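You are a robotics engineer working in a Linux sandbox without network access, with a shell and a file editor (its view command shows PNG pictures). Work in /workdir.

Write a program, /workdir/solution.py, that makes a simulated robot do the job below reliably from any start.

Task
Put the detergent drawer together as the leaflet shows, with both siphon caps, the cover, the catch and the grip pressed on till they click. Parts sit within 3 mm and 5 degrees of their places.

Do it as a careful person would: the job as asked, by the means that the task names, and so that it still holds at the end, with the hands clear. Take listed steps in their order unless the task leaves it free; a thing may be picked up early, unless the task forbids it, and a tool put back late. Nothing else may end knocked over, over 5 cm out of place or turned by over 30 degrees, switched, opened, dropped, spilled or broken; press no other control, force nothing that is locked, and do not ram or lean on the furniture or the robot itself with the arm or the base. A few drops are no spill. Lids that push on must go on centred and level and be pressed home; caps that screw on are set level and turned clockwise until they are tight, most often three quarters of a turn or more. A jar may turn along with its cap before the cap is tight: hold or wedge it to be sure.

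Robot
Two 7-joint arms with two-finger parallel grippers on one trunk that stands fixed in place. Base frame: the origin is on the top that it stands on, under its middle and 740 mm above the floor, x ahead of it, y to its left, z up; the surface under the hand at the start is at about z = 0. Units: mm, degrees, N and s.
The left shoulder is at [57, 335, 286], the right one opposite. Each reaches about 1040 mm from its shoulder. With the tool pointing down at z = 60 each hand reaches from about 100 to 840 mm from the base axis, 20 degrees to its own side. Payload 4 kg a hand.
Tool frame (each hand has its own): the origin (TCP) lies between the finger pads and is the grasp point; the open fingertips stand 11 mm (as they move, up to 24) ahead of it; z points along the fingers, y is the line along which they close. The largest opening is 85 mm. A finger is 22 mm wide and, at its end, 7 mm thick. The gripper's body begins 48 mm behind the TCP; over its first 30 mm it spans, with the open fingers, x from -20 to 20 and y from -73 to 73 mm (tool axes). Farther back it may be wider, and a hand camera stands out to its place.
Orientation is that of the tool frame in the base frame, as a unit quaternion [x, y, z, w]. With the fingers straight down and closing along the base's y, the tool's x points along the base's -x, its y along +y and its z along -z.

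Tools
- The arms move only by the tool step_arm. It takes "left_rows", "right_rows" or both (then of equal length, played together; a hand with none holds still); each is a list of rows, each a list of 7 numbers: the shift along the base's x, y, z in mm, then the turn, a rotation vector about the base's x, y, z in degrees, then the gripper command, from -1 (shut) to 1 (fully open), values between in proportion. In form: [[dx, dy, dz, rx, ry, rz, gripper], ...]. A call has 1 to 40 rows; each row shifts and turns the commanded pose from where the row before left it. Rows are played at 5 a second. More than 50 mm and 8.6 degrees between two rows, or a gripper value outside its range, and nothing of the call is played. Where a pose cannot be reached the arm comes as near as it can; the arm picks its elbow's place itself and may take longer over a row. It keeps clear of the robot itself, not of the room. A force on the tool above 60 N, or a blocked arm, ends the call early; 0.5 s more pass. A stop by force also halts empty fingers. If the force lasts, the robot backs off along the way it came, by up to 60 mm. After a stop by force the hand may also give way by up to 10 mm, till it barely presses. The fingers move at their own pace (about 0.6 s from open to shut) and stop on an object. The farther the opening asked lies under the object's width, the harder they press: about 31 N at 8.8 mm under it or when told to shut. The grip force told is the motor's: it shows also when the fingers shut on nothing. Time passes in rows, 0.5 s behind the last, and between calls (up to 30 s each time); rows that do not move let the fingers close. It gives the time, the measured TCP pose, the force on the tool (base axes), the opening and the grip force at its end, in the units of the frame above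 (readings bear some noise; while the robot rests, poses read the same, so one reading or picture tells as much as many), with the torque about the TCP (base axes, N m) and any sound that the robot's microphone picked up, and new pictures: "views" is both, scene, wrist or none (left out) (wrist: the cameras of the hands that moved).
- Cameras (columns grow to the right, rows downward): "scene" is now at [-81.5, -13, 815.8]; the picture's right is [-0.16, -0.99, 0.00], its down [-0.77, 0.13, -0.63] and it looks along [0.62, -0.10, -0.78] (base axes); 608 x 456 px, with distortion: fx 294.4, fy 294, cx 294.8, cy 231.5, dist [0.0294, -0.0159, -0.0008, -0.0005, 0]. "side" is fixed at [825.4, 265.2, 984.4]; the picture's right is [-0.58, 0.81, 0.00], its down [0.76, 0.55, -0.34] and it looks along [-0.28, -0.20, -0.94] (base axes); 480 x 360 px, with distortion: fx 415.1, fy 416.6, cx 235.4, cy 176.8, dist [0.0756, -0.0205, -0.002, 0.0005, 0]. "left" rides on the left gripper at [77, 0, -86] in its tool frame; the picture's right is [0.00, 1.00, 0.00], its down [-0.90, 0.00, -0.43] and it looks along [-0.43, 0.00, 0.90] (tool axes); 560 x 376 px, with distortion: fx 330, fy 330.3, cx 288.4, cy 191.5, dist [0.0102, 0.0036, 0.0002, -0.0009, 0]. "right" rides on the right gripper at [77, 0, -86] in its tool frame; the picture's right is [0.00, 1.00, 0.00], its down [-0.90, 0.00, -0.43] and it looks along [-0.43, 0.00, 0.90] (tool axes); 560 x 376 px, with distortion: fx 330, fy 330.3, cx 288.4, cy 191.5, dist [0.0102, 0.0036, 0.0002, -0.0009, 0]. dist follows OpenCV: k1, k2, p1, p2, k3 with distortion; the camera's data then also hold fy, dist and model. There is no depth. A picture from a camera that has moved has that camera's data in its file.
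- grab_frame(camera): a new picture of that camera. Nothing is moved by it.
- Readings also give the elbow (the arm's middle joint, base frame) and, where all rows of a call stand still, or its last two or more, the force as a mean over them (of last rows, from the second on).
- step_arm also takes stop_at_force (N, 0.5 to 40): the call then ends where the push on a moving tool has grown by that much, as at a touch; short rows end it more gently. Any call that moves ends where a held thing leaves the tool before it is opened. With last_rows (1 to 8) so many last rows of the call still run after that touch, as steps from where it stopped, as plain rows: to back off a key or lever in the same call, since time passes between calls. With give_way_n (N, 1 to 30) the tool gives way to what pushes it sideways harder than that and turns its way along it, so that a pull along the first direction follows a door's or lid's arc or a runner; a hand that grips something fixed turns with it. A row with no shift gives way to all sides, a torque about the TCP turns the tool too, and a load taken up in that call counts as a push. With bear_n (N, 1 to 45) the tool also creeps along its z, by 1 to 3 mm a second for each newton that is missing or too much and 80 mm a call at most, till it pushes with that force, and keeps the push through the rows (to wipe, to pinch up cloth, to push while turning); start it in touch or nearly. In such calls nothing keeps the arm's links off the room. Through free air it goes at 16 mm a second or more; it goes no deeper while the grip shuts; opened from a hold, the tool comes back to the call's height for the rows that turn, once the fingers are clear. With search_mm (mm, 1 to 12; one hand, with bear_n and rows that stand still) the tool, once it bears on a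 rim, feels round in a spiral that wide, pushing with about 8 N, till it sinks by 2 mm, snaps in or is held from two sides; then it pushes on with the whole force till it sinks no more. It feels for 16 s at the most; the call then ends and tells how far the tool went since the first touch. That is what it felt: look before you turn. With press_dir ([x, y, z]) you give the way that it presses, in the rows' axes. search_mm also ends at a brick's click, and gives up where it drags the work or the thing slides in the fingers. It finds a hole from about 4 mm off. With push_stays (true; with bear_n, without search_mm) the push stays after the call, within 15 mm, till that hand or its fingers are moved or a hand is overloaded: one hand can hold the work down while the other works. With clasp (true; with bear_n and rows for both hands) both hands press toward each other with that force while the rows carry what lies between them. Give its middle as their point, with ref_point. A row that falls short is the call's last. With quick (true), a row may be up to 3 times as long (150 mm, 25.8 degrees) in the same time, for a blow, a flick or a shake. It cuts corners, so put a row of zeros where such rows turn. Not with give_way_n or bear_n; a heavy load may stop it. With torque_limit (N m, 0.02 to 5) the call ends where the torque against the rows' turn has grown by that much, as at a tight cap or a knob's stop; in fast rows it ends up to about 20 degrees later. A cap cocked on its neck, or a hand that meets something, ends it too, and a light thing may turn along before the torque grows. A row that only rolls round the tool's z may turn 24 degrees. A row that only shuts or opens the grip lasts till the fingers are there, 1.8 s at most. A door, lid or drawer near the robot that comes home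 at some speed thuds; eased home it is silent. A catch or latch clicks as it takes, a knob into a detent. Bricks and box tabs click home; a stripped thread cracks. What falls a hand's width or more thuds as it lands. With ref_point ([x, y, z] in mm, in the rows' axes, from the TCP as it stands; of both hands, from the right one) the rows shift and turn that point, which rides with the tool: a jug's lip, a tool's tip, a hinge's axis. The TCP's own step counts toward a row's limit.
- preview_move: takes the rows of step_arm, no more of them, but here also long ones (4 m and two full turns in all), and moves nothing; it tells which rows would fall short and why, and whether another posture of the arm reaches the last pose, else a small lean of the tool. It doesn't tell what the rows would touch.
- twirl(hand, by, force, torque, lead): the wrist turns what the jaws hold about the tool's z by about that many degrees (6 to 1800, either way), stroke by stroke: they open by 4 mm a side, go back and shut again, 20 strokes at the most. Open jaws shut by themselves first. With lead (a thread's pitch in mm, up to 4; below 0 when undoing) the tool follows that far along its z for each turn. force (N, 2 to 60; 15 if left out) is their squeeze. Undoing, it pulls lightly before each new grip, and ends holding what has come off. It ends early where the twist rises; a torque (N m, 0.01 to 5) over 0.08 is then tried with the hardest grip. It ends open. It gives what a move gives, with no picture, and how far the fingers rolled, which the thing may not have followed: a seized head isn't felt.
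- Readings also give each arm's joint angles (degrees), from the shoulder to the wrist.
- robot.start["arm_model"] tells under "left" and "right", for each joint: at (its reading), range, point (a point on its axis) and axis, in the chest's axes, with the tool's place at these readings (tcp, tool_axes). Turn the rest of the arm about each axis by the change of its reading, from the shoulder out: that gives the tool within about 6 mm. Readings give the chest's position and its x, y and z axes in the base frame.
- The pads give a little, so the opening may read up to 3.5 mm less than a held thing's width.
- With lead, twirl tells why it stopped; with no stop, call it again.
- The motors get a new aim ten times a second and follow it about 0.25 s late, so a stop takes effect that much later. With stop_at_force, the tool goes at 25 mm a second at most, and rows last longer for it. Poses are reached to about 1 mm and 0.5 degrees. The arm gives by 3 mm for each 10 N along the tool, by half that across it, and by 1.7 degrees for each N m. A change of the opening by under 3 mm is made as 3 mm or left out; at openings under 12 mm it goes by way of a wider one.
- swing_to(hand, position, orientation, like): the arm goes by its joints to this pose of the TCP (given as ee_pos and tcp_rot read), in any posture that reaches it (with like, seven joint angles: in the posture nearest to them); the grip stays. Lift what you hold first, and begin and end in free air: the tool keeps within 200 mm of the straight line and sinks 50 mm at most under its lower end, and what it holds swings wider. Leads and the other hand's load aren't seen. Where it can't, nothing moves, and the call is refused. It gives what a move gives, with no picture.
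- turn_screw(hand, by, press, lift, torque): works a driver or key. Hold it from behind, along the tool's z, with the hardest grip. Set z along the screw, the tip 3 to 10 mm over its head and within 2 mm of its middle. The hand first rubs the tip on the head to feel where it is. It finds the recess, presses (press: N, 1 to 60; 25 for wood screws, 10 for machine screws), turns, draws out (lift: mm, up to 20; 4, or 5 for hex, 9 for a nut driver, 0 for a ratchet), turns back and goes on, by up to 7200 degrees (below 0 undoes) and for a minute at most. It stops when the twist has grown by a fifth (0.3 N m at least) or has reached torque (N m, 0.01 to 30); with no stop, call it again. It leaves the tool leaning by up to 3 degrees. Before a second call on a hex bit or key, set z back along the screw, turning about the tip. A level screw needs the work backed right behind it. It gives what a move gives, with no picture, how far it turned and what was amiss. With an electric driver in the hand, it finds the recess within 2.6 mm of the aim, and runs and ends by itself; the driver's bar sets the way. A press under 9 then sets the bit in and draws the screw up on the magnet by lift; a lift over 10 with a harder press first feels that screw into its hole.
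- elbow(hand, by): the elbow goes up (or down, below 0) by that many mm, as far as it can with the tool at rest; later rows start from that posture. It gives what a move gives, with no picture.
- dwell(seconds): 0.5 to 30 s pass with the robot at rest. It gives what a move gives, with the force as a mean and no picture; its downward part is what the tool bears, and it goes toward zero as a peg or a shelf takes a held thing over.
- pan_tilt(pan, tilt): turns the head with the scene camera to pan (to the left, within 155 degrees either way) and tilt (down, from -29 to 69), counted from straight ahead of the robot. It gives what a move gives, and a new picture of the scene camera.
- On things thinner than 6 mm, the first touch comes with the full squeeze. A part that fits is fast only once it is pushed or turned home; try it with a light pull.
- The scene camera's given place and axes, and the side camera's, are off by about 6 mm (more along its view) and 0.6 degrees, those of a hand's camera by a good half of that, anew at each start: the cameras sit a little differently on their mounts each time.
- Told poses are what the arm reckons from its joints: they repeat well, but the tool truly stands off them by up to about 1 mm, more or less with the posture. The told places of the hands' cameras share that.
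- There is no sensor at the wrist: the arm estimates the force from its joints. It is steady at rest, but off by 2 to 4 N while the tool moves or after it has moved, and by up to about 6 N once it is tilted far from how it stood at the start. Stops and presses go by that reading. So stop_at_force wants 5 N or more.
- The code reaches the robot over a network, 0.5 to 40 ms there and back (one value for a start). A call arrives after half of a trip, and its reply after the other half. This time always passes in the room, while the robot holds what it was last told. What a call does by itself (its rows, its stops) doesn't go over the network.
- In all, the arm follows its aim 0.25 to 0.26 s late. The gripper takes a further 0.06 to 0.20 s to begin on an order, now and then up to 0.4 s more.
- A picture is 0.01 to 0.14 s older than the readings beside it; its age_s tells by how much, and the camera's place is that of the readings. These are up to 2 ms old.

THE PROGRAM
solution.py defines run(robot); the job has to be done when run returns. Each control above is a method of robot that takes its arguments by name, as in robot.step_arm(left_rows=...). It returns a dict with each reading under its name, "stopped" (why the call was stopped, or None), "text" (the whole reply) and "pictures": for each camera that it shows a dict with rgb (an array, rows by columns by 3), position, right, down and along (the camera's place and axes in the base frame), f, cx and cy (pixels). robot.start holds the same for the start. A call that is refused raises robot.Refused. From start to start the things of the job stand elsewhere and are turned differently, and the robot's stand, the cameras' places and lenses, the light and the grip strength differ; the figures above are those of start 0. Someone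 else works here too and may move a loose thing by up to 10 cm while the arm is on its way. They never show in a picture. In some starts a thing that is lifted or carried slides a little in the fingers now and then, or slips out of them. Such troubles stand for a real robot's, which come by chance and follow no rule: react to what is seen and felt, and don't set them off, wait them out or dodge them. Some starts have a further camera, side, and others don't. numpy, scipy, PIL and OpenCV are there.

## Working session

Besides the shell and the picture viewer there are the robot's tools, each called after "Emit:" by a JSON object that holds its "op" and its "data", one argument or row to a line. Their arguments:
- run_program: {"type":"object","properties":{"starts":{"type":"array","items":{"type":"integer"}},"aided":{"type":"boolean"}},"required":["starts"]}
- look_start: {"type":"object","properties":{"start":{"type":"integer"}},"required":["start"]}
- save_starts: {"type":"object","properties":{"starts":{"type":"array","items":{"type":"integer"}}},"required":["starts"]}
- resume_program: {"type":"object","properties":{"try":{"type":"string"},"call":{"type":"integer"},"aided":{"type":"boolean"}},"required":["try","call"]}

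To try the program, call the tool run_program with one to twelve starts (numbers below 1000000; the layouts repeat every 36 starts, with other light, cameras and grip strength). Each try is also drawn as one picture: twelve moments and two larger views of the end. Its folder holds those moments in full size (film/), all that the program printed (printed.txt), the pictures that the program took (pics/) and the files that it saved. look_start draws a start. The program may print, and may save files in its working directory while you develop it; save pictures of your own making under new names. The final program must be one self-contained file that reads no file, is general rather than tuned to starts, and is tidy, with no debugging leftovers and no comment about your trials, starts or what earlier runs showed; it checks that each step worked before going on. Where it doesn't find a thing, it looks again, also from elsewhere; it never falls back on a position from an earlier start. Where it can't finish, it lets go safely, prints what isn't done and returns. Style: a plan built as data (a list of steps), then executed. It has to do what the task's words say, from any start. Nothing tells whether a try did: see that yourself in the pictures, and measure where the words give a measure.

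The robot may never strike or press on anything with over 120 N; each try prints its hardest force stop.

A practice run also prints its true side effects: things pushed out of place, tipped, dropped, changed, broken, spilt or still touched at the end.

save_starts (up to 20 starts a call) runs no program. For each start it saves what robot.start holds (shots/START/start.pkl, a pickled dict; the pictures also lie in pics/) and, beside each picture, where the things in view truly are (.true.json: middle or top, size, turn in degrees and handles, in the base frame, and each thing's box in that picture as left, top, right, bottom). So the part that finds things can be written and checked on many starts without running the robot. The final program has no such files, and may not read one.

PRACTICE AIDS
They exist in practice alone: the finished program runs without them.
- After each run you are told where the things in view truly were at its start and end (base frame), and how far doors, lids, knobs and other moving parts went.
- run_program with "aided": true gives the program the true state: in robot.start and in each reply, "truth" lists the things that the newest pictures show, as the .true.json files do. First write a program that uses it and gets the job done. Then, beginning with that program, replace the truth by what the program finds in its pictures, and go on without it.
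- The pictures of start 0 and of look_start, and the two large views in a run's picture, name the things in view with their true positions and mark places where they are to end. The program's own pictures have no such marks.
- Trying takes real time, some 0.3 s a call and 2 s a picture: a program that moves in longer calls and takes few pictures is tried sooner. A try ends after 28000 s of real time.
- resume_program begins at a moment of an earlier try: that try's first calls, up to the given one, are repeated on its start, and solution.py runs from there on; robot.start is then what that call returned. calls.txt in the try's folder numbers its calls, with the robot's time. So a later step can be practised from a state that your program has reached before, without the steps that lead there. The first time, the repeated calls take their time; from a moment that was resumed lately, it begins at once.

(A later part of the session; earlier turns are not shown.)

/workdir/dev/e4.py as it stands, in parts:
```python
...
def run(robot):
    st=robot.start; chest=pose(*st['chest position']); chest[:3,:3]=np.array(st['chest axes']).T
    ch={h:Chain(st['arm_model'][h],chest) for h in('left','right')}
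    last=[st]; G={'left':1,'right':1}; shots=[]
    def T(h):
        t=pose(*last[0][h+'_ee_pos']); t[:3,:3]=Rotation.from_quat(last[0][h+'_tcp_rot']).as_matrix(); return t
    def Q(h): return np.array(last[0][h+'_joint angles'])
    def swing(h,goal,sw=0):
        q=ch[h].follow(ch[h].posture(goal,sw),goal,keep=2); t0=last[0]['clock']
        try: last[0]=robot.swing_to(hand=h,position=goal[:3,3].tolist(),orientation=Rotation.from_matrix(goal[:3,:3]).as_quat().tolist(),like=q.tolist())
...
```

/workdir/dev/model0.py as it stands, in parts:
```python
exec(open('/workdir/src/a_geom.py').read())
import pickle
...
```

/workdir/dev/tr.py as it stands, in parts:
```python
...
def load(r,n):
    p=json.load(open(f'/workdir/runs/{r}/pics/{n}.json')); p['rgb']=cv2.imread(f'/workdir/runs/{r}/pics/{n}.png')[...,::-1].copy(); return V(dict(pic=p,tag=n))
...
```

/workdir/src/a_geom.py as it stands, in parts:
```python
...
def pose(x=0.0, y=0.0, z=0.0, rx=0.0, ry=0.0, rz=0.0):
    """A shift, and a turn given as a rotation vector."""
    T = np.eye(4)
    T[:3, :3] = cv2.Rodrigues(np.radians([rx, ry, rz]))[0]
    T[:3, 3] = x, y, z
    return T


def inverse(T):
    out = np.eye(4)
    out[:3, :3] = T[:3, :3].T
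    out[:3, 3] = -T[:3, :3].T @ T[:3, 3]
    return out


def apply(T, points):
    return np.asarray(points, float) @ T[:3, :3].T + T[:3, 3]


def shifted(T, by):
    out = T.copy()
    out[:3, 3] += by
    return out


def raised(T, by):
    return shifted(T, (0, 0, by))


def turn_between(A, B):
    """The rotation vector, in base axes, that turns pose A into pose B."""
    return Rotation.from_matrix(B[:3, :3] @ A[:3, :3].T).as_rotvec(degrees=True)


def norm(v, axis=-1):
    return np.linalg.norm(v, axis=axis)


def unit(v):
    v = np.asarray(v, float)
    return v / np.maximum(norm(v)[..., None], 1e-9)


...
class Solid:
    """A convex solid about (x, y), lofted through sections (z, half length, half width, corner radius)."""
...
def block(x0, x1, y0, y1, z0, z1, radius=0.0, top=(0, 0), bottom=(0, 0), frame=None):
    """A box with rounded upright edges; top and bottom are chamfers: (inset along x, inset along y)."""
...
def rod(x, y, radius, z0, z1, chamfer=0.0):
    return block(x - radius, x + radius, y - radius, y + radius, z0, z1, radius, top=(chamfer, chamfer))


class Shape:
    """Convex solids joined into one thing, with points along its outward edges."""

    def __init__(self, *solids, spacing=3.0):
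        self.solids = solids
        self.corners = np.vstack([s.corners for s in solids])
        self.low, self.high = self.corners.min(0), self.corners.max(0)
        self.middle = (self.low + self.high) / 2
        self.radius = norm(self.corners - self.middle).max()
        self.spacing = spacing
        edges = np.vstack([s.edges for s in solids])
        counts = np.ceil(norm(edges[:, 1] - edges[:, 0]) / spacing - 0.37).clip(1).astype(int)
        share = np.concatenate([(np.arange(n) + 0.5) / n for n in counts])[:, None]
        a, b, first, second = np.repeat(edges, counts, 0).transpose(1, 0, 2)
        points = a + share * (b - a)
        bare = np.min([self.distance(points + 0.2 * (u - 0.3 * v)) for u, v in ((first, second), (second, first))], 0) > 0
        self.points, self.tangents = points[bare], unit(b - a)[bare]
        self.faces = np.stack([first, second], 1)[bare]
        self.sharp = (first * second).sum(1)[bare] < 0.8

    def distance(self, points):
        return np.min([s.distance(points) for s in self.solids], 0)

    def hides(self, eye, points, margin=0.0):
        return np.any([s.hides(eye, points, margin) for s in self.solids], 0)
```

```bash
cd /workdir; python - <<'E'
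s=open('src/a_geom.py').read()
i=s.index('class Shape:')
s=s[:i]+'''def edge_points(edges, spacing):
    """Points along edges (start, end, normals of the two faces), with their directions and those normals."""
    counts = np.ceil(norm(edges[:, 1] - edges[:, 0]) / spacing - 0.37).clip(1).astype(int)
    share = np.concatenate([(np.arange(n) + 0.5) / n for n in counts])[:, None]
    edges = np.repeat(edges, counts, 0)
    steps = (edges[:, 1] - edges[:, 0]) / np.repeat(counts, counts)[:, None]
    return edges[:, 0] + share * (edges[:, 1] - edges[:, 0]), steps, edges[:, 2:]


class Shape:
    """Convex solids joined into one thing, with points along its outward edges and along marks on its faces."""

    def __init__(self, *solids, spacing=2.0, marks=None):
        self.solids = solids
        self.corners = np.vstack([s.corners for s in solids])
        self.low, self.high = self.corners.min(0), self.corners.max(0)
        self.middle = (self.low + self.high) / 2
        self.radius = norm(self.corners - self.middle).max()
        points, steps, faces = edge_points(np.vstack([s.edges for s in solids]), spacing)
        bare = np.min([self.distance(points + 0.2 * faces[:, k] - 0.06 * faces[:, 1 - k]) for k in (0, 1)], 0) > 0
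        outline = [(points[bare], steps[bare], faces[bare])] + ([] if marks is None else [edge_points(marks, spacing / 2)])
        self.points, self.steps, self.faces = (np.concatenate(a) for a in zip(*outline))
        self.marked = np.arange(len(self.points)) >= bare.sum()
        self.sharp = (self.faces[:, 0] * self.faces[:, 1]).sum(1) < 0.6

    def distance(self, points):
        return np.min([s.distance(points) for s in self.solids], 0)

    def hides(self, eye, points, margin=0.0):
        return np.any([s.hides(eye, points, margin) for s in self.solids], 0)

    def seen_from(self, eye):
        """Which edge points show from eye."""
        facing = np.einsum("nkj,nj->nk", self.faces, unit(eye - self.points))
        shown = (facing > 0).sum(1)
        index = np.flatnonzero(np.where(self.marked, facing[:, 0] > 0.25, (shown == 1) | (shown == 2) & self.sharp))
        return index[~self.hides(eye, self.points[index] + 0.15 * unit(self.faces[index].sum(1)))]
'''
open('src/a_geom.py','w').write(s)
E
cat > src/b_parts.py <<'E'


# ---------------------------------------------------------------- the parts and the gripper

# Colours as (log red / green, log blue / green), less those of the table top.
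WHITE, GREY, BLUE = (-0.10, -0.23), (-0.13, -0.16), (-0.50, 0.28)
RED, TEAL, BROWN = (0.85, -0.28), (-0.85, -0.21), (0.11, -0.39)


@dataclass
class Pinch:
    """A place on a part where the fingers can close, along a heading in the part's frame."""
    point: tuple
    heading: float
    width: float
    depth: float
    cost: float = 0.0


@dataclass
class Kind:
    """A kind of thing: its frame is at the middle of its underside, z up as it sits in the drawer."""
    shape: Shape
    colour: tuple
    turns: int
    pinches: tuple = ()
    tipped: tuple = ()
    rests: list = field(init=False)

    def __post_init__(self):
        self.rests = [raised(T, -apply(T, self.shape.corners)[:, 2].min()) for T in (np.eye(4), *self.tipped)]


@dataclass(eq=False)
class Thing:
    name: str
    kind: Kind
    pose: np.ndarray = None

    @property
    def middle(self):
        return apply(self.pose, self.kind.shape.middle)


def socket(solid):
    """The rim of a hole in a part's underside."""
    rim = solid.edges[(solid.edges[:, 2, 2] < -0.99)].copy()
    rim[:, 3] = rim[:, 2]
    return rim


def body_shape():
    walls = [block(-120, 120, 61.5, 64.8, 0, 50), block(-120, 120, -64.8, -61.5, 0, 50),
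             block(-120, -117, -61.5, 61.5, 0, 50), block(117, 120, -61.5, 61.5, 0, 50),
             block(-117, 117, -1.5, 1.5, 0, 50), block(-3, 3, 1.5, 61.5, 0, 50), block(-117, 117, -61.5, 61.5, 0, 3)]
    rail = [block(120, 124.7, -10, 10, 0, 50), block(124.7, 128.3, -20, 20, 0, 50, top=(0.8, 2.5))]
    posts = [rod(-88, 31.5, 5, 0, 36, 1), rod(-32, 31.5, 5, 0, 36, 1), rod(60, 31.5, 9, 0, 40), rod(60, 31.5, 5, 40, 52, 1)]
    ribs = [block(x + 2.5 * side, x + 6.3 * side, y, y + 6, 0, 46) for x in (-70, 45) for side in (-1, 1) for y in (-61.5, -7.5)]
    return Shape(*walls, *rail, *posts, *ribs, spacing=4)


def plate(colour):
    shape = Shape(block(-2, 2, -29.4, 29.4, 0, 44), block(-2, 2, -14, 14, 44, 66))
    return Kind(shape, colour, 2, (Pinch((0, 0, 58), 0, 4, 7), Pinch((0, 0, 58), 90, 28, 7, 12)), (pose(ry=90),))


def round_pinches(height, width, depth):
    return tuple(Pinch((0, 0, height), a, width, depth) for a in range(0, 180, 15))


BODY = Kind(body_shape(), WHITE, 1)
STAND = Kind(Shape(block(-50, 50, -40, 40, 0, 18)), BROWN, 2)
COMB, FLAP = plate(GREY), plate(BLUE)
CAP = Kind(Shape(rod(0, 0, 9, 0, 39, 1), marks=socket(rod(0, 0, 6, 0, 1))), BLUE, 24,
           round_pinches(26, 18, 2), (pose(ry=90), pose(ry=180)))
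COVER = Kind(Shape(block(-59.4, 59.4, -32, 32, 4.5, 7.5), block(-56, 56, -29, 29, 0, 4.5), block(-22, 22, -5, 5, 7.5, 26, 2)), TEAL, 2,
             (Pinch((0, 0, 18), 90, 10, 7), Pinch((0, 0, 18), 0, 44, 7, 12)))
CATCH = Kind(Shape(rod(0, 0, 12, 0, 20, 1.5), marks=socket(rod(0, 0, 6, 0, 1))), RED, 24,
             round_pinches(11, 24, 7), (pose(ry=90), pose(ry=180)))
PANEL = Kind(Shape(block(-7, 7, -78, 78, 0, 70, 2), block(-4, 4, -15, 15, 70, 80), block(-15, -7, 12, 26, 0, 50),
                   block(-15, -7, -26, -12, 0, 50), block(-15, -7, -26, 26, 50, 55), spacing=3), WHITE, 1,
             (Pinch((0, 0, 66), 0, 14, 8), Pinch((0, 0, 75), 90, 30, 3.5, 20)), (pose(ry=90),))
GRIP = Kind(Shape(block(-10, 10, -40, 40, 0, 16), marks=socket(block(-4.5, 4.5, -15.5, 15.5, 0, 1))), GREY, 2,
            (Pinch((0, 0, 9), 0, 20, 6), Pinch((0, 0, 9), 90, 80, 6, 30)), (pose(ry=90), pose(ry=180)))
LEAFLET = Kind(Shape(Solid(0, 0, [(0, 210, 96, 0), (265, 210, 3, 0)]), spacing=6), WHITE, 2)

NOMINAL_CAMERA = pose(77, 0, -85.35, -19.97, -19.97, 88.34)


def fingertip(opening):
    """How far the fingertips stand ahead of the tool's origin: the fingers swing on links."""
    return np.sqrt(57.15 ** 2 - (opening / 2 - 5.3) ** 2) - 32.7


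def finger_shape(opening):
    """The fingers as the hand's camera sees them, with the clear edges of the pads as marks."""
    inner, tip = opening / 2, fingertip(opening) + 1
    outer = inner + 6.6
    lines = np.array([[(11, outer, -36), (11, outer, -5)], [(11, inner + 1.5, -37.6), (11, outer, -37.6)],
                      [(11, inner + 1.5, -3.7), (11, outer - 1, -3.7)], [(-11, inner, -36), (-11, inner, -5)],
                      [(-7, inner, 0), (7, inner, 0)]]) + (0, 0, tip)
    lines = np.vstack([lines, lines * (1, -1, 1)])
    marks = np.concatenate([lines, np.broadcast_to(unit(NOMINAL_CAMERA[:3, 3]), lines.shape)], 1)
    solids = []
    for side in (-1, 1):
        solids += [block(-11, 11, side * inner, side * outer, tip - 38, tip),
                   block(-9, 9, side * outer, side * (inner + 15), tip - 40, tip - 8),
                   block(-17, 17, side * (inner + 2), side * (inner + 36), tip - 70, tip - 39),
                   block(-20, 20, side * max(inner - 14, 4), side * 75, -75, tip - 58)]
    return Shape(*solids, marks=marks)


def gripper_balls(opening, closed):
    """Balls (x, y, z, radius) that fill the hand, its fingers opened to opening and as long as when closed."""
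    half, tip = opening / 2, fingertip(closed)
    side = [(x, half + 3.3, tip - z, 3.3) for x in (-8, -2.7, 2.7, 8) for z in (3, 9, 15, 22, 30)]
    side += [(x, half + 8, tip - z, 7) for x in (-4, 4) for z in (15, 25, 35)]
    side += [(x, half + 16, tip - 50, 15) for x in (-5, 5)] + [(0, half / 2 + 32, -45, 20), (0, 52, -62, 22), (0, 20, -68, 24)]
    side += [(60, 28, -163, 24)]
    middle = [(0, 0, -85, 38), (0, 0, -120, 45), (0, 0, -165, 47), (80, 0, -106, 20), (95, 0, -106, 20), (50, 0, -125, 20), (-42, 0, -109, 24)]
    return np.vstack([side, np.array(side) * (1, -1, 1, 1), middle])
E
cat > src/d_vision.py <<'E'


# ---------------------------------------------------------------- seeing

def camera_pose(picture):
    T = pose(*picture["position"])
    T[:3, :3] = Rotation.from_matrix(np.stack([picture["right"], picture["down"], picture["along"]], 1)).as_matrix()
    return T


class View:
    """A picture, its camera's pose, and the fingers (shape and pose) that stand in it."""

    def __init__(self, picture, mounting=np.eye(4), fingers=None):
        self.lens, self.fingers = picture, fingers
        self.pose = camera_pose(picture) @ mounting
        self.eye = self.pose[:3, 3]
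        rgb = np.asarray(picture["rgb"], np.float32)
        self.size = np.array(rgb.shape[1::-1])
        self.image = cv2.GaussianBlur(255 * (rgb / 255) ** 0.7, (0, 0), 0.7)
        self.grain = max(np.percentile(norm(self.image[1:] - self.image[:-1]), 40), 0.8)
        light = np.log(cv2.GaussianBlur(rgb, (0, 0), 0.8) + 8)
        self.tint = light[..., ::2] - light[..., 1:2]
        self.table = np.zeros(2, np.float32)
        self.open = np.ones(rgb.shape[:2], np.float32)
        for solid in fingers[0].solids if fingers else ():
            corners = self.pixels(apply(fingers[1], solid.corners)).clip(-2000, 2000)
            cv2.fillConvexPoly(self.open, cv2.convexHull(corners.astype(np.int32)), 0)
        self.open = cv2.erode(self.open, np.ones((5, 5)))

    def pixels(self, points):
        x, y, z = np.moveaxis((points - self.eye) @ self.pose[:3, :3], -1, 0)
        z = np.maximum(z, 0.25 * np.hypot(x, y) + 1e-6)
        x, y = x / z, y / z
        k1, k2, p1, p2 = self.lens["dist"][:4]
        r = np.minimum(x * x + y * y, 2.5)
        bulge = 1 + k1 * r + k2 * r * r
        return np.stack([self.lens["f"] * (x * bulge + 2 * p1 * x * y + p2 * (r + 2 * x * x)) + self.lens["cx"],
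                         self.lens["fy"] * (y * bulge + 2 * p2 * x * y + p1 * (r + 2 * y * y)) + self.lens["cy"]], -1)

    def sample(self, layer, points):
        """A layer of the picture at a grid of points; zero outside the picture."""
        return cv2.remap(layer, np.atleast_3d(self.pixels(points)).astype(np.float32), None, cv2.INTER_LINEAR)

    def shows(self, points):
        return self.sample(self.open, np.reshape(points, (1, -1, 3)))[0] > 0.9

    def likeness(self, colour):
        """How much each pixel is of that colour (None: the table's), from 0 to 1."""
        tint = self.tint - self.table
        if colour is None:
            return np.clip(2.5 - norm(tint) / 0.035, 0, 1)
        along, across = tint @ np.float32(colour) / norm(colour) ** 2, tint @ np.float32((-colour[1], colour[0])) / norm(colour) ** 2
        likeness = np.clip((along - 0.35) / 0.25, 0, 1) * np.clip((1.8 - along) / 0.3, 0, 1) * np.clip((0.45 - abs(across)) / 0.15, 0, 1)
        return likeness.astype(np.float32)


def commonest_tint(view, points):
    tints = view.sample(view.tint, points[None])[0][view.shows(points)]
    counts, *bins = np.histogram2d(*tints.T, [np.arange(-0.6, 0.8, 0.01)] * 2)
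    counts = ndimage.gaussian_filter(counts, 1.5)
    peak = [b[i] for b, i in zip(bins, np.unravel_index(counts.argmax(), counts.shape))]
    return np.median(tints[norm(tints - peak) < 0.05], 0)


@dataclass
class Fit:
    """A pose with its evidence: the share of the expected edges that show, and their length in pixels."""
    pose: np.ndarray
    support: float
    length: float

    @property
    def score(self):
        return (self.support - 0.45) * self.length


def edges_near(shape, T, view, reach, among, index=None):
    """For the edge points that view should show: the nearest edge in the picture, its offset and weight."""
    if index is None:
        index = shape.seen_from(apply(inverse(T), view.eye))
        for other, at in [*among, *[view.fingers] * bool(view.fingers)]:
            if len(index):
                index = index[~other.hides(apply(inverse(at), view.eye), apply(inverse(at) @ T, shape.points[index]), 0.8)]
    at = view.pixels(apply(T, shape.points[index]))
    inside = ((at > 5) & (at < view.size - 6)).all(1)
    index, at = index[inside], at[inside]
    if not len(index):
        return None
    step = view.pixels(apply(T, shape.points[index] + shape.steps[index])) - at
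    along = unit(step)
    across = along[:, ::-1] * (-1, 1)
    offsets = np.arange(-reach - 1, reach + 1.01, 0.5)
    lines = at[:, None] + offsets[:, None] * across[:, None]
    profile = np.mean([cv2.remap(view.image, (lines + a * along[:, None]).astype(np.float32), None, cv2.INTER_CUBIC,
                                 borderMode=cv2.BORDER_REPLICATE) for a in (-1.5, 0, 1.5)], 0)
    slope = norm(profile[:, 2:] - profile[:, :-2])
    before, here, after, offsets = slope[:, :-2], slope[:, 1:-1], slope[:, 2:], offsets[2:-2]
    peaks = np.where((here >= before) & (here > after), here * np.exp(-(offsets / reach) ** 2), 0)
    best = np.arange(len(index)), peaks.argmax(1)
    offset = offsets[best[1]] + 0.25 * (before[best] - after[best]) / np.minimum(before[best] - 2 * here[best] + after[best], -1e-6)
    strength = np.where(peaks[best] > 0, here[best], 0)
    offset = offset.clip(-reach, reach)
    return dict(view=view, points=shape.points[index], found=at + offset[:, None] * across, across=across, offset=offset,
                length=norm(step), clear=np.clip(strength / view.grain / 2 - 1, 0, 1), strong=np.clip(strength / 25, 0, 1))


def fit(shape, start, views, give, frame=None, reaches=(6, 3, 2, 2), among=(), index=None):
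    """Moves shape from start onto the edges in the views; give is how far it may go along and about frame's axes."""
    frame = pose(*apply(start, shape.middle)) if frame is None else frame
    local, move, give = inverse(frame) @ start, np.zeros(6), np.asarray(give, float)

    def misfit(move, edges):
        T = frame @ pose(*move) @ local
        return np.concatenate([((e["view"].pixels(apply(T, e["points"])) - e["found"]) * e["across"]).sum(1) for e in edges])

    for reach in reaches:
        edges = [e for view in views if (e := edges_near(shape, frame @ pose(*move) @ local, view, reach, among, index))]
        if not edges:
            return Fit(start, 0.0, 0.0)
        length, clear, strong = (np.concatenate([e[key] for e in edges]) for key in ("length", "clear", "strong"))
        trust = length * clear * strong / max(length.sum(), 100) * 400 / reach
        for _ in range(4):
            error = misfit(move, edges)
            J = np.stack([misfit(move + 0.01 * step, edges) - error for step in np.eye(6)], 1) * 100
            weight = trust / (1 + (error / (0.25 * reach)) ** 2)
            move = move - np.linalg.solve(J.T @ (J * weight[:, None]) + np.diag(give ** -2), J.T @ (error * weight) + move / give ** 2)
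    agree = clear * np.clip(2 - abs(misfit(move, edges)) / 0.6, 0, 1)
    return Fit(frame @ pose(*move) @ local, float(agree @ length / length.sum()), float(length.sum()))


def calibrate(picture, opening):
    """How a hand's camera sits off its told pose, from where it sees its own fingers."""
    view, fingers = View(picture), finger_shape(opening)
    tool, marks = view.pose @ inverse(NOMINAL_CAMERA), np.flatnonzero(fingers.marked)
    slope = np.hypot(*[norm(cv2.Sobel(view.image, -1, *order)) for order in ((1, 0), (0, 1))])
    slope = cv2.GaussianBlur(slope.clip(0, 150), (0, 0), 1)
    shifts = np.array(list(itertools.product(np.arange(-8, 8.1, 0.5), np.arange(-8, 8.1, 0.5), np.arange(-12, 12.1, 1.5))))
    shifts = shifts @ view.pose[:3, :3].T
    seen = view.sample(slope, apply(tool, fingers.points[marks]) + shifts[:, None]).mean(1)
    found = fit(fingers, shifted(tool, shifts[seen.argmax()]), [view], (5, 5, 5, 0.3, 0.3, 0.3), view.pose, (3, 2, 2), index=marks)
    return inverse(NOMINAL_CAMERA) @ inverse(found.pose) @ view.pose, found.support


def outline_template(shape, T, level, eyes, cell):
    """What the outlines seen from all eyes enclose of the plane at height level (above 0), and a rim round it (below 0)."""
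    corners = apply(T, shape.corners)
    corners[:, :2] -= apply(T, shape.middle)[:2]
    outlines = [corners[:, :2] + (level - corners[:, 2:]) * (eye[:2] - corners[:, :2]) / (eye[2] - corners[:, 2:]) for eye in eyes]
    half = int((min(abs(o).max() for o in outlines) + 10) / cell) + 1
    inside = np.ones((2 * half + 1,) * 2, np.float32)
    for outline in outlines:
        inside *= cv2.fillConvexPoly(inside * 0, cv2.convexHull(((outline / cell + half) * 16).astype(np.int32)), 1, cv2.LINE_8, 4)
    rim = cv2.dilate(inside, np.ones((3, 3)), iterations=int(7 / cell)) - inside
    return inside / inside.sum() - rim / rim.sum()


def outline_matches(kind, rest, views, centre, extent, yaws, count):
    """The poses of that rest, within extent of centre, whose outline best fits the kind's colour in all views."""
    near = extent < 40
    level = min(apply(rest, kind.shape.middle)[2], apply(rest, kind.shape.corners)[:, 2].mean())
    cell = (1.0 if near else 2.0) * (1 if kind.shape.radius < 60 else 2)
    steps = np.arange(-int((extent + kind.shape.radius + 15) / cell), int((extent + kind.shape.radius + 15) / cell) + 1) * cell
    grid = np.stack(np.broadcast_arrays(steps + centre[0], steps[:, None] + centre[1], level), -1)
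    seen = np.array([view.sample(view.open, grid) > 0.9 for view in views])
    like = np.array([view.sample(view.likeness(kind.colour), grid) for view in views])
    hull = np.where(seen.any(0), np.where(seen, like, 1).min(0), 0.3).astype(np.float32)
    eyes = [view.eye - (*centre[:2], 0) for view in views if near and view.shows((*centre[:2], level))[0]] or [np.array([0, 0, 1e5])]
    turned = [pose(rz=yaw) @ rest for yaw in yaws]
    scores = np.array([cv2.filter2D(hull, -1, outline_template(kind.shape, T, level, eyes, cell), borderType=cv2.BORDER_REPLICATE)
                       for T in turned])
    best = np.where(norm(grid[..., :2] - centre[:2]) <= extent, scores.max(0), -1)
    matches = []
    for _ in range(count):
        at = np.unravel_index(best.argmax(), best.shape)
        if best[at] > 0.25:
            T = turned[scores[:, at[0], at[1]].argmax()]
            matches.append(shifted(T, (*(grid[at] - apply(T, kind.shape.middle))[:2], 0)))
        best[norm(grid - grid[at]) < 0.6 * kind.shape.radius] = -1
    return matches


def colour_share(kind, T, views):
    """How much of the thing's middle has its colour, in the views that show it."""
    inner = apply(T, (kind.shape.points + kind.shape.middle) / 2)
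    like = np.concatenate([view.sample(view.likeness(kind.colour), inner[None])[0][view.shows(inner)] for view in views])
    return like.mean() if len(like) else 0.0


def spun(T, shape, degrees):
    """T turned about the upright through the shape's middle."""
    middle = pose(*apply(T, shape.middle))
    return middle @ pose(rz=degrees) @ inverse(middle) @ T


def settle(kind, guess, views, among=()):
    """The fit of a thing that rests near guess."""
    middle = apply(guess, kind.shape.middle)
    views = [view for view in views if view.shows(apply(guess, kind.shape.points)).mean() > 0.25]
    if not views:
        return Fit(guess, 0.0, 0.0)
    starts = outline_matches(kind, guess, views, middle, 16, range(-12, 13, 3), 1) + [guess]
    found = max((fit(kind.shape, T, views, (8, 8, 1.5, 0.4, 0.4, 8), among=among) for T in starts), key=lambda f: f.score)
    return found if colour_share(kind, found.pose, views) > 0.5 else Fit(guess, 0.0, 0.0)


def search(kind, rests, views, centre, extent, among=(), count=3):
    """All fits of a kind of thing that rests within extent of centre, the best first."""
    fits = []
    for rest in rests:
        upright = abs(rest[2, 2]) > 0.9
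        yaws = [0] if upright and kind.turns > 2 else range(0, 180, 10)
        for T in outline_matches(kind, rest, views, centre, extent, yaws, count):
            for turn in (0,) if upright and kind.turns > 1 else (0, 180):
                fits.append(settle(kind, spun(T, kind.shape, turn), views, among))
    return sorted((f for f in fits if f.score > 0), key=lambda f: -f.score)
E
cat > dev/lib.py <<'E'
import glob,pickle,json,time,sys
for _f in sorted(glob.glob('/workdir/src/*.py')): exec(compile(open(_f).read(),_f,'exec'))
np.set_printoptions(precision=2,suppress=True,linewidth=200)
def draw(view,items,f=2,crop=True,m=25):
    im=cv2.resize(np.asarray(view.lens['rgb'])[...,::-1],None,fx=f,fy=f,interpolation=cv2.INTER_CUBIC); al=[]
    for sh,T in items:
        idx=sh.seen_from(apply(inverse(T),view.eye)); uv=(view.pixels(apply(T,sh.points[idx]))+.5)*f-.5; al.append(uv)
        for u,v in uv.clip(-100,5000): cv2.circle(im,(int(u*16),int(v*16)),12,(0,255,255),-1,cv2.LINE_AA,4)
    if crop and al:
        uv=np.vstack(al); a=np.maximum(uv.min(0)-m,0).astype(int); b=np.maximum(uv.max(0)+m,a+5).astype(int); im=im[a[1]:b[1],a[0]:b[0]]
    return im
def tile(ims,W=1800):
    rows=[];cur=[];w=0
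    for im in ims:
        if not im.size: continue
        if w+im.shape[1]>W and cur: rows.append(cur);cur=[];w=0
        cur.append(im[:,:W]);w+=cur[-1].shape[1]
    rows.append(cur); out=[]
    for r in rows:
        H=max(i.shape[0] for i in r); R=np.zeros((H,W,3),'u1'); x=0
        for i in r: R[:i.shape[0],x:x+i.shape[1]]=i; x+=i.shape[1]
        out.append(R)
    return np.vstack(out)
NAMES={'detergent drawer body':(BODY,4),'drawer front panel':(PANEL,-4),'drawer grip':(GRIP,0),'liquid flap':(FLAP,0),'powder comb':(COMB,0),'release catch':(CATCH,0),'siphon cap':(CAP,0),'slotted drying stand':(STAND,0),'softener cover':(COVER,0),'detergent drawer leaflet':(LEAFLET,0)}
def true_pose(t):
    k,dx=NAMES[t['name']]; T=pose(*t['centre'],rz=t['yaw'])
    if k is CAP: return k,T@pose(ry=90)@pose(z=-19.5)
    return k,T@pose(-dx,0,-t['size'][2]/2)
def truth(s):
    th={}
    for f in sorted(glob.glob(f'/workdir/shots/{s}/pics/*.true.json')):
        for t in json.load(open(f))['things']:
            if t['name'] in NAMES: th[(t['name'],tuple(t['centre']))]=(t['name'],*true_pose(t))
    return list(th.values())
def start(s): return pickle.load(open(f'/workdir/shots/{s}/start.pkl','rb'))
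STARTS=[i for i in range(36) if i!=26]
GRID=np.stack(np.meshgrid(np.arange(150,800,10),np.arange(-150,350,10),[0]),-1).reshape(-1,3).astype(float)
def handview(pic,M,w,table=None):
    v=View(pic,M,(finger_shape(w),camera_pose(pic)@inverse(NOMINAL_CAMERA))); v.table=commonest_tint(v,GRID) if table is None else table; return v
def loadpic(r,n):
    p=json.load(open(f'/workdir/runs/{r}/pics/{n}.json')); p['rgb']=cv2.imread(f'/workdir/runs/{r}/pics/{n}.png')[...,::-1].copy(); return p
E
cat > dev/t1.py <<'E'
exec(open('/workdir/dev/lib.py').read())
D=start(0); t=time.time(); M,sup=calibrate(D['pictures']['left'],85.1); print(time.time()-t,sup,(NOMINAL_CAMERA@M)[:3,3]); x=pickle.load(open('/workdir/dev/x3.pkl','rb')); print((NOMINAL_CAMERA@pose(*x[6:]))[:3,3],x[9:],turn_between(np.eye(4),M))
v0=handview(D['pictures']['left'],M,85.1); print(v0.table)
S={s['tag']:s for r in ('005','006') for s in pickle.load(open(f'/workdir/runs/{r}_start0/shots.pkl','rb'))}
TR=truth(0); ims=[]
for tag,name in [('top','body'),('ptop','panel'),('p1','panel'),('p2','panel'),('p3','panel'),('flap','flap'),('flapside','flap'),('flapside','comb'),('flapside','stand'),('cap1','cap'),('cap2','cap'),('cover2','cover'),('catch','catch'),('grip','grip')]:
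    v=handview(S[tag]['pic'],M,85.1,v0.table); _,k,T=[q for q in TR if name in q[0]][0]; t=time.time(); f=settle(k,T,[v]); print(tag,name,round(f.support,2),int(f.length),(inverse(T)@f.pose)[:3,3],turn_between(T,f.pose),round(time.time()-t,2),v.grain)
    ims.append(draw(v,[(k.shape,f.pose)],2 if name in('body','panel') else 3))
cv2.imwrite('/workdir/pics/a.png',tile(ims))
ims=[]
for tag,w in (('w85',85),('w20',20),('w45',45)):
    v=handview(S[tag]['pic'],M,w,v0.table); ims.append((v.image[...,::-1]*(1-.5*(1-v.open[...,None])*[1,1,-1])).clip(0,255).astype('u1'))
cv2.imwrite('/workdir/pics/b.png',tile(ims))
E
python dev/t1.py
```

```text
0.7393074035644531 0.9899562388603127 [ 77.64  -2.32 -90.59]
[ 77.89  -2.72 -90.93] [ 0.13  0.1  -0.33] [ 0.12 -0.02 -0.26]
[0.06 0.26]
top body 0.95 3099 [-1.13  0.15 -1.07] [-0.08  0.06 -0.34] 0.19 0.8
ptop panel 0.99 1014 [-0.09 -0.85 -2.03] [ 0.03  0.32 -0.08] 0.08 0.8
p1 panel 0.77 1214 [-2.23 -0.98 -1.83] [-0.33 -1.27 -0.07] 0.09 0.8
p2 panel 0.79 1526 [ 0.66 -0.76 -1.52] [ 0.18  0.72 -0.2 ] 0.09 0.8
p3 panel 0.84 1191 [-1.37 -0.1  -2.2 ] [-0.4  -0.34 -0.21] 0.09 1.0608625
flap flap 0.79 533 [-2.11 -0.27 -1.44] [ 0.04 -0.17 -0.33] 0.09 0.8
flapside flap 0.86 522 [-1.69 -0.4  -1.08] [ 0.05 -0.09 -0.35] 0.1 0.9949582
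flapside comb 0.74 533 [-2.08  0.24 -1.67] [ 0.04 -0.03 -0.29] 0.09 0.9949582
flapside stand 0.87 792 [-0.91 -0.61 -0.99] [ 0.05 -0.   -0.42] 0.08 0.9949582
cap1 cap 0.99 348 [ 0.03  0.23 -0.74] [ 0.22 -0.06 -0.59] 0.07 0.8323316
cap2 cap 0.98 224 [ 0.45  0.3  -1.42] [-0.16  0.06 -0.39] 0.06 0.8
cover2 cover 0.91 980 [ 0.03 -0.91 -0.93] [-0.06  0.01 -0.62] 0.08 0.8
catch catch 0.92 188 [ 1.53  0.07 -3.61] [-0.31 -0.11 -0.55] 0.06 0.8
grip grip 1.0 302 [ 0.5   0.32 -0.78] [-0.02  0.01 -0.44] 0.08 0.8
```

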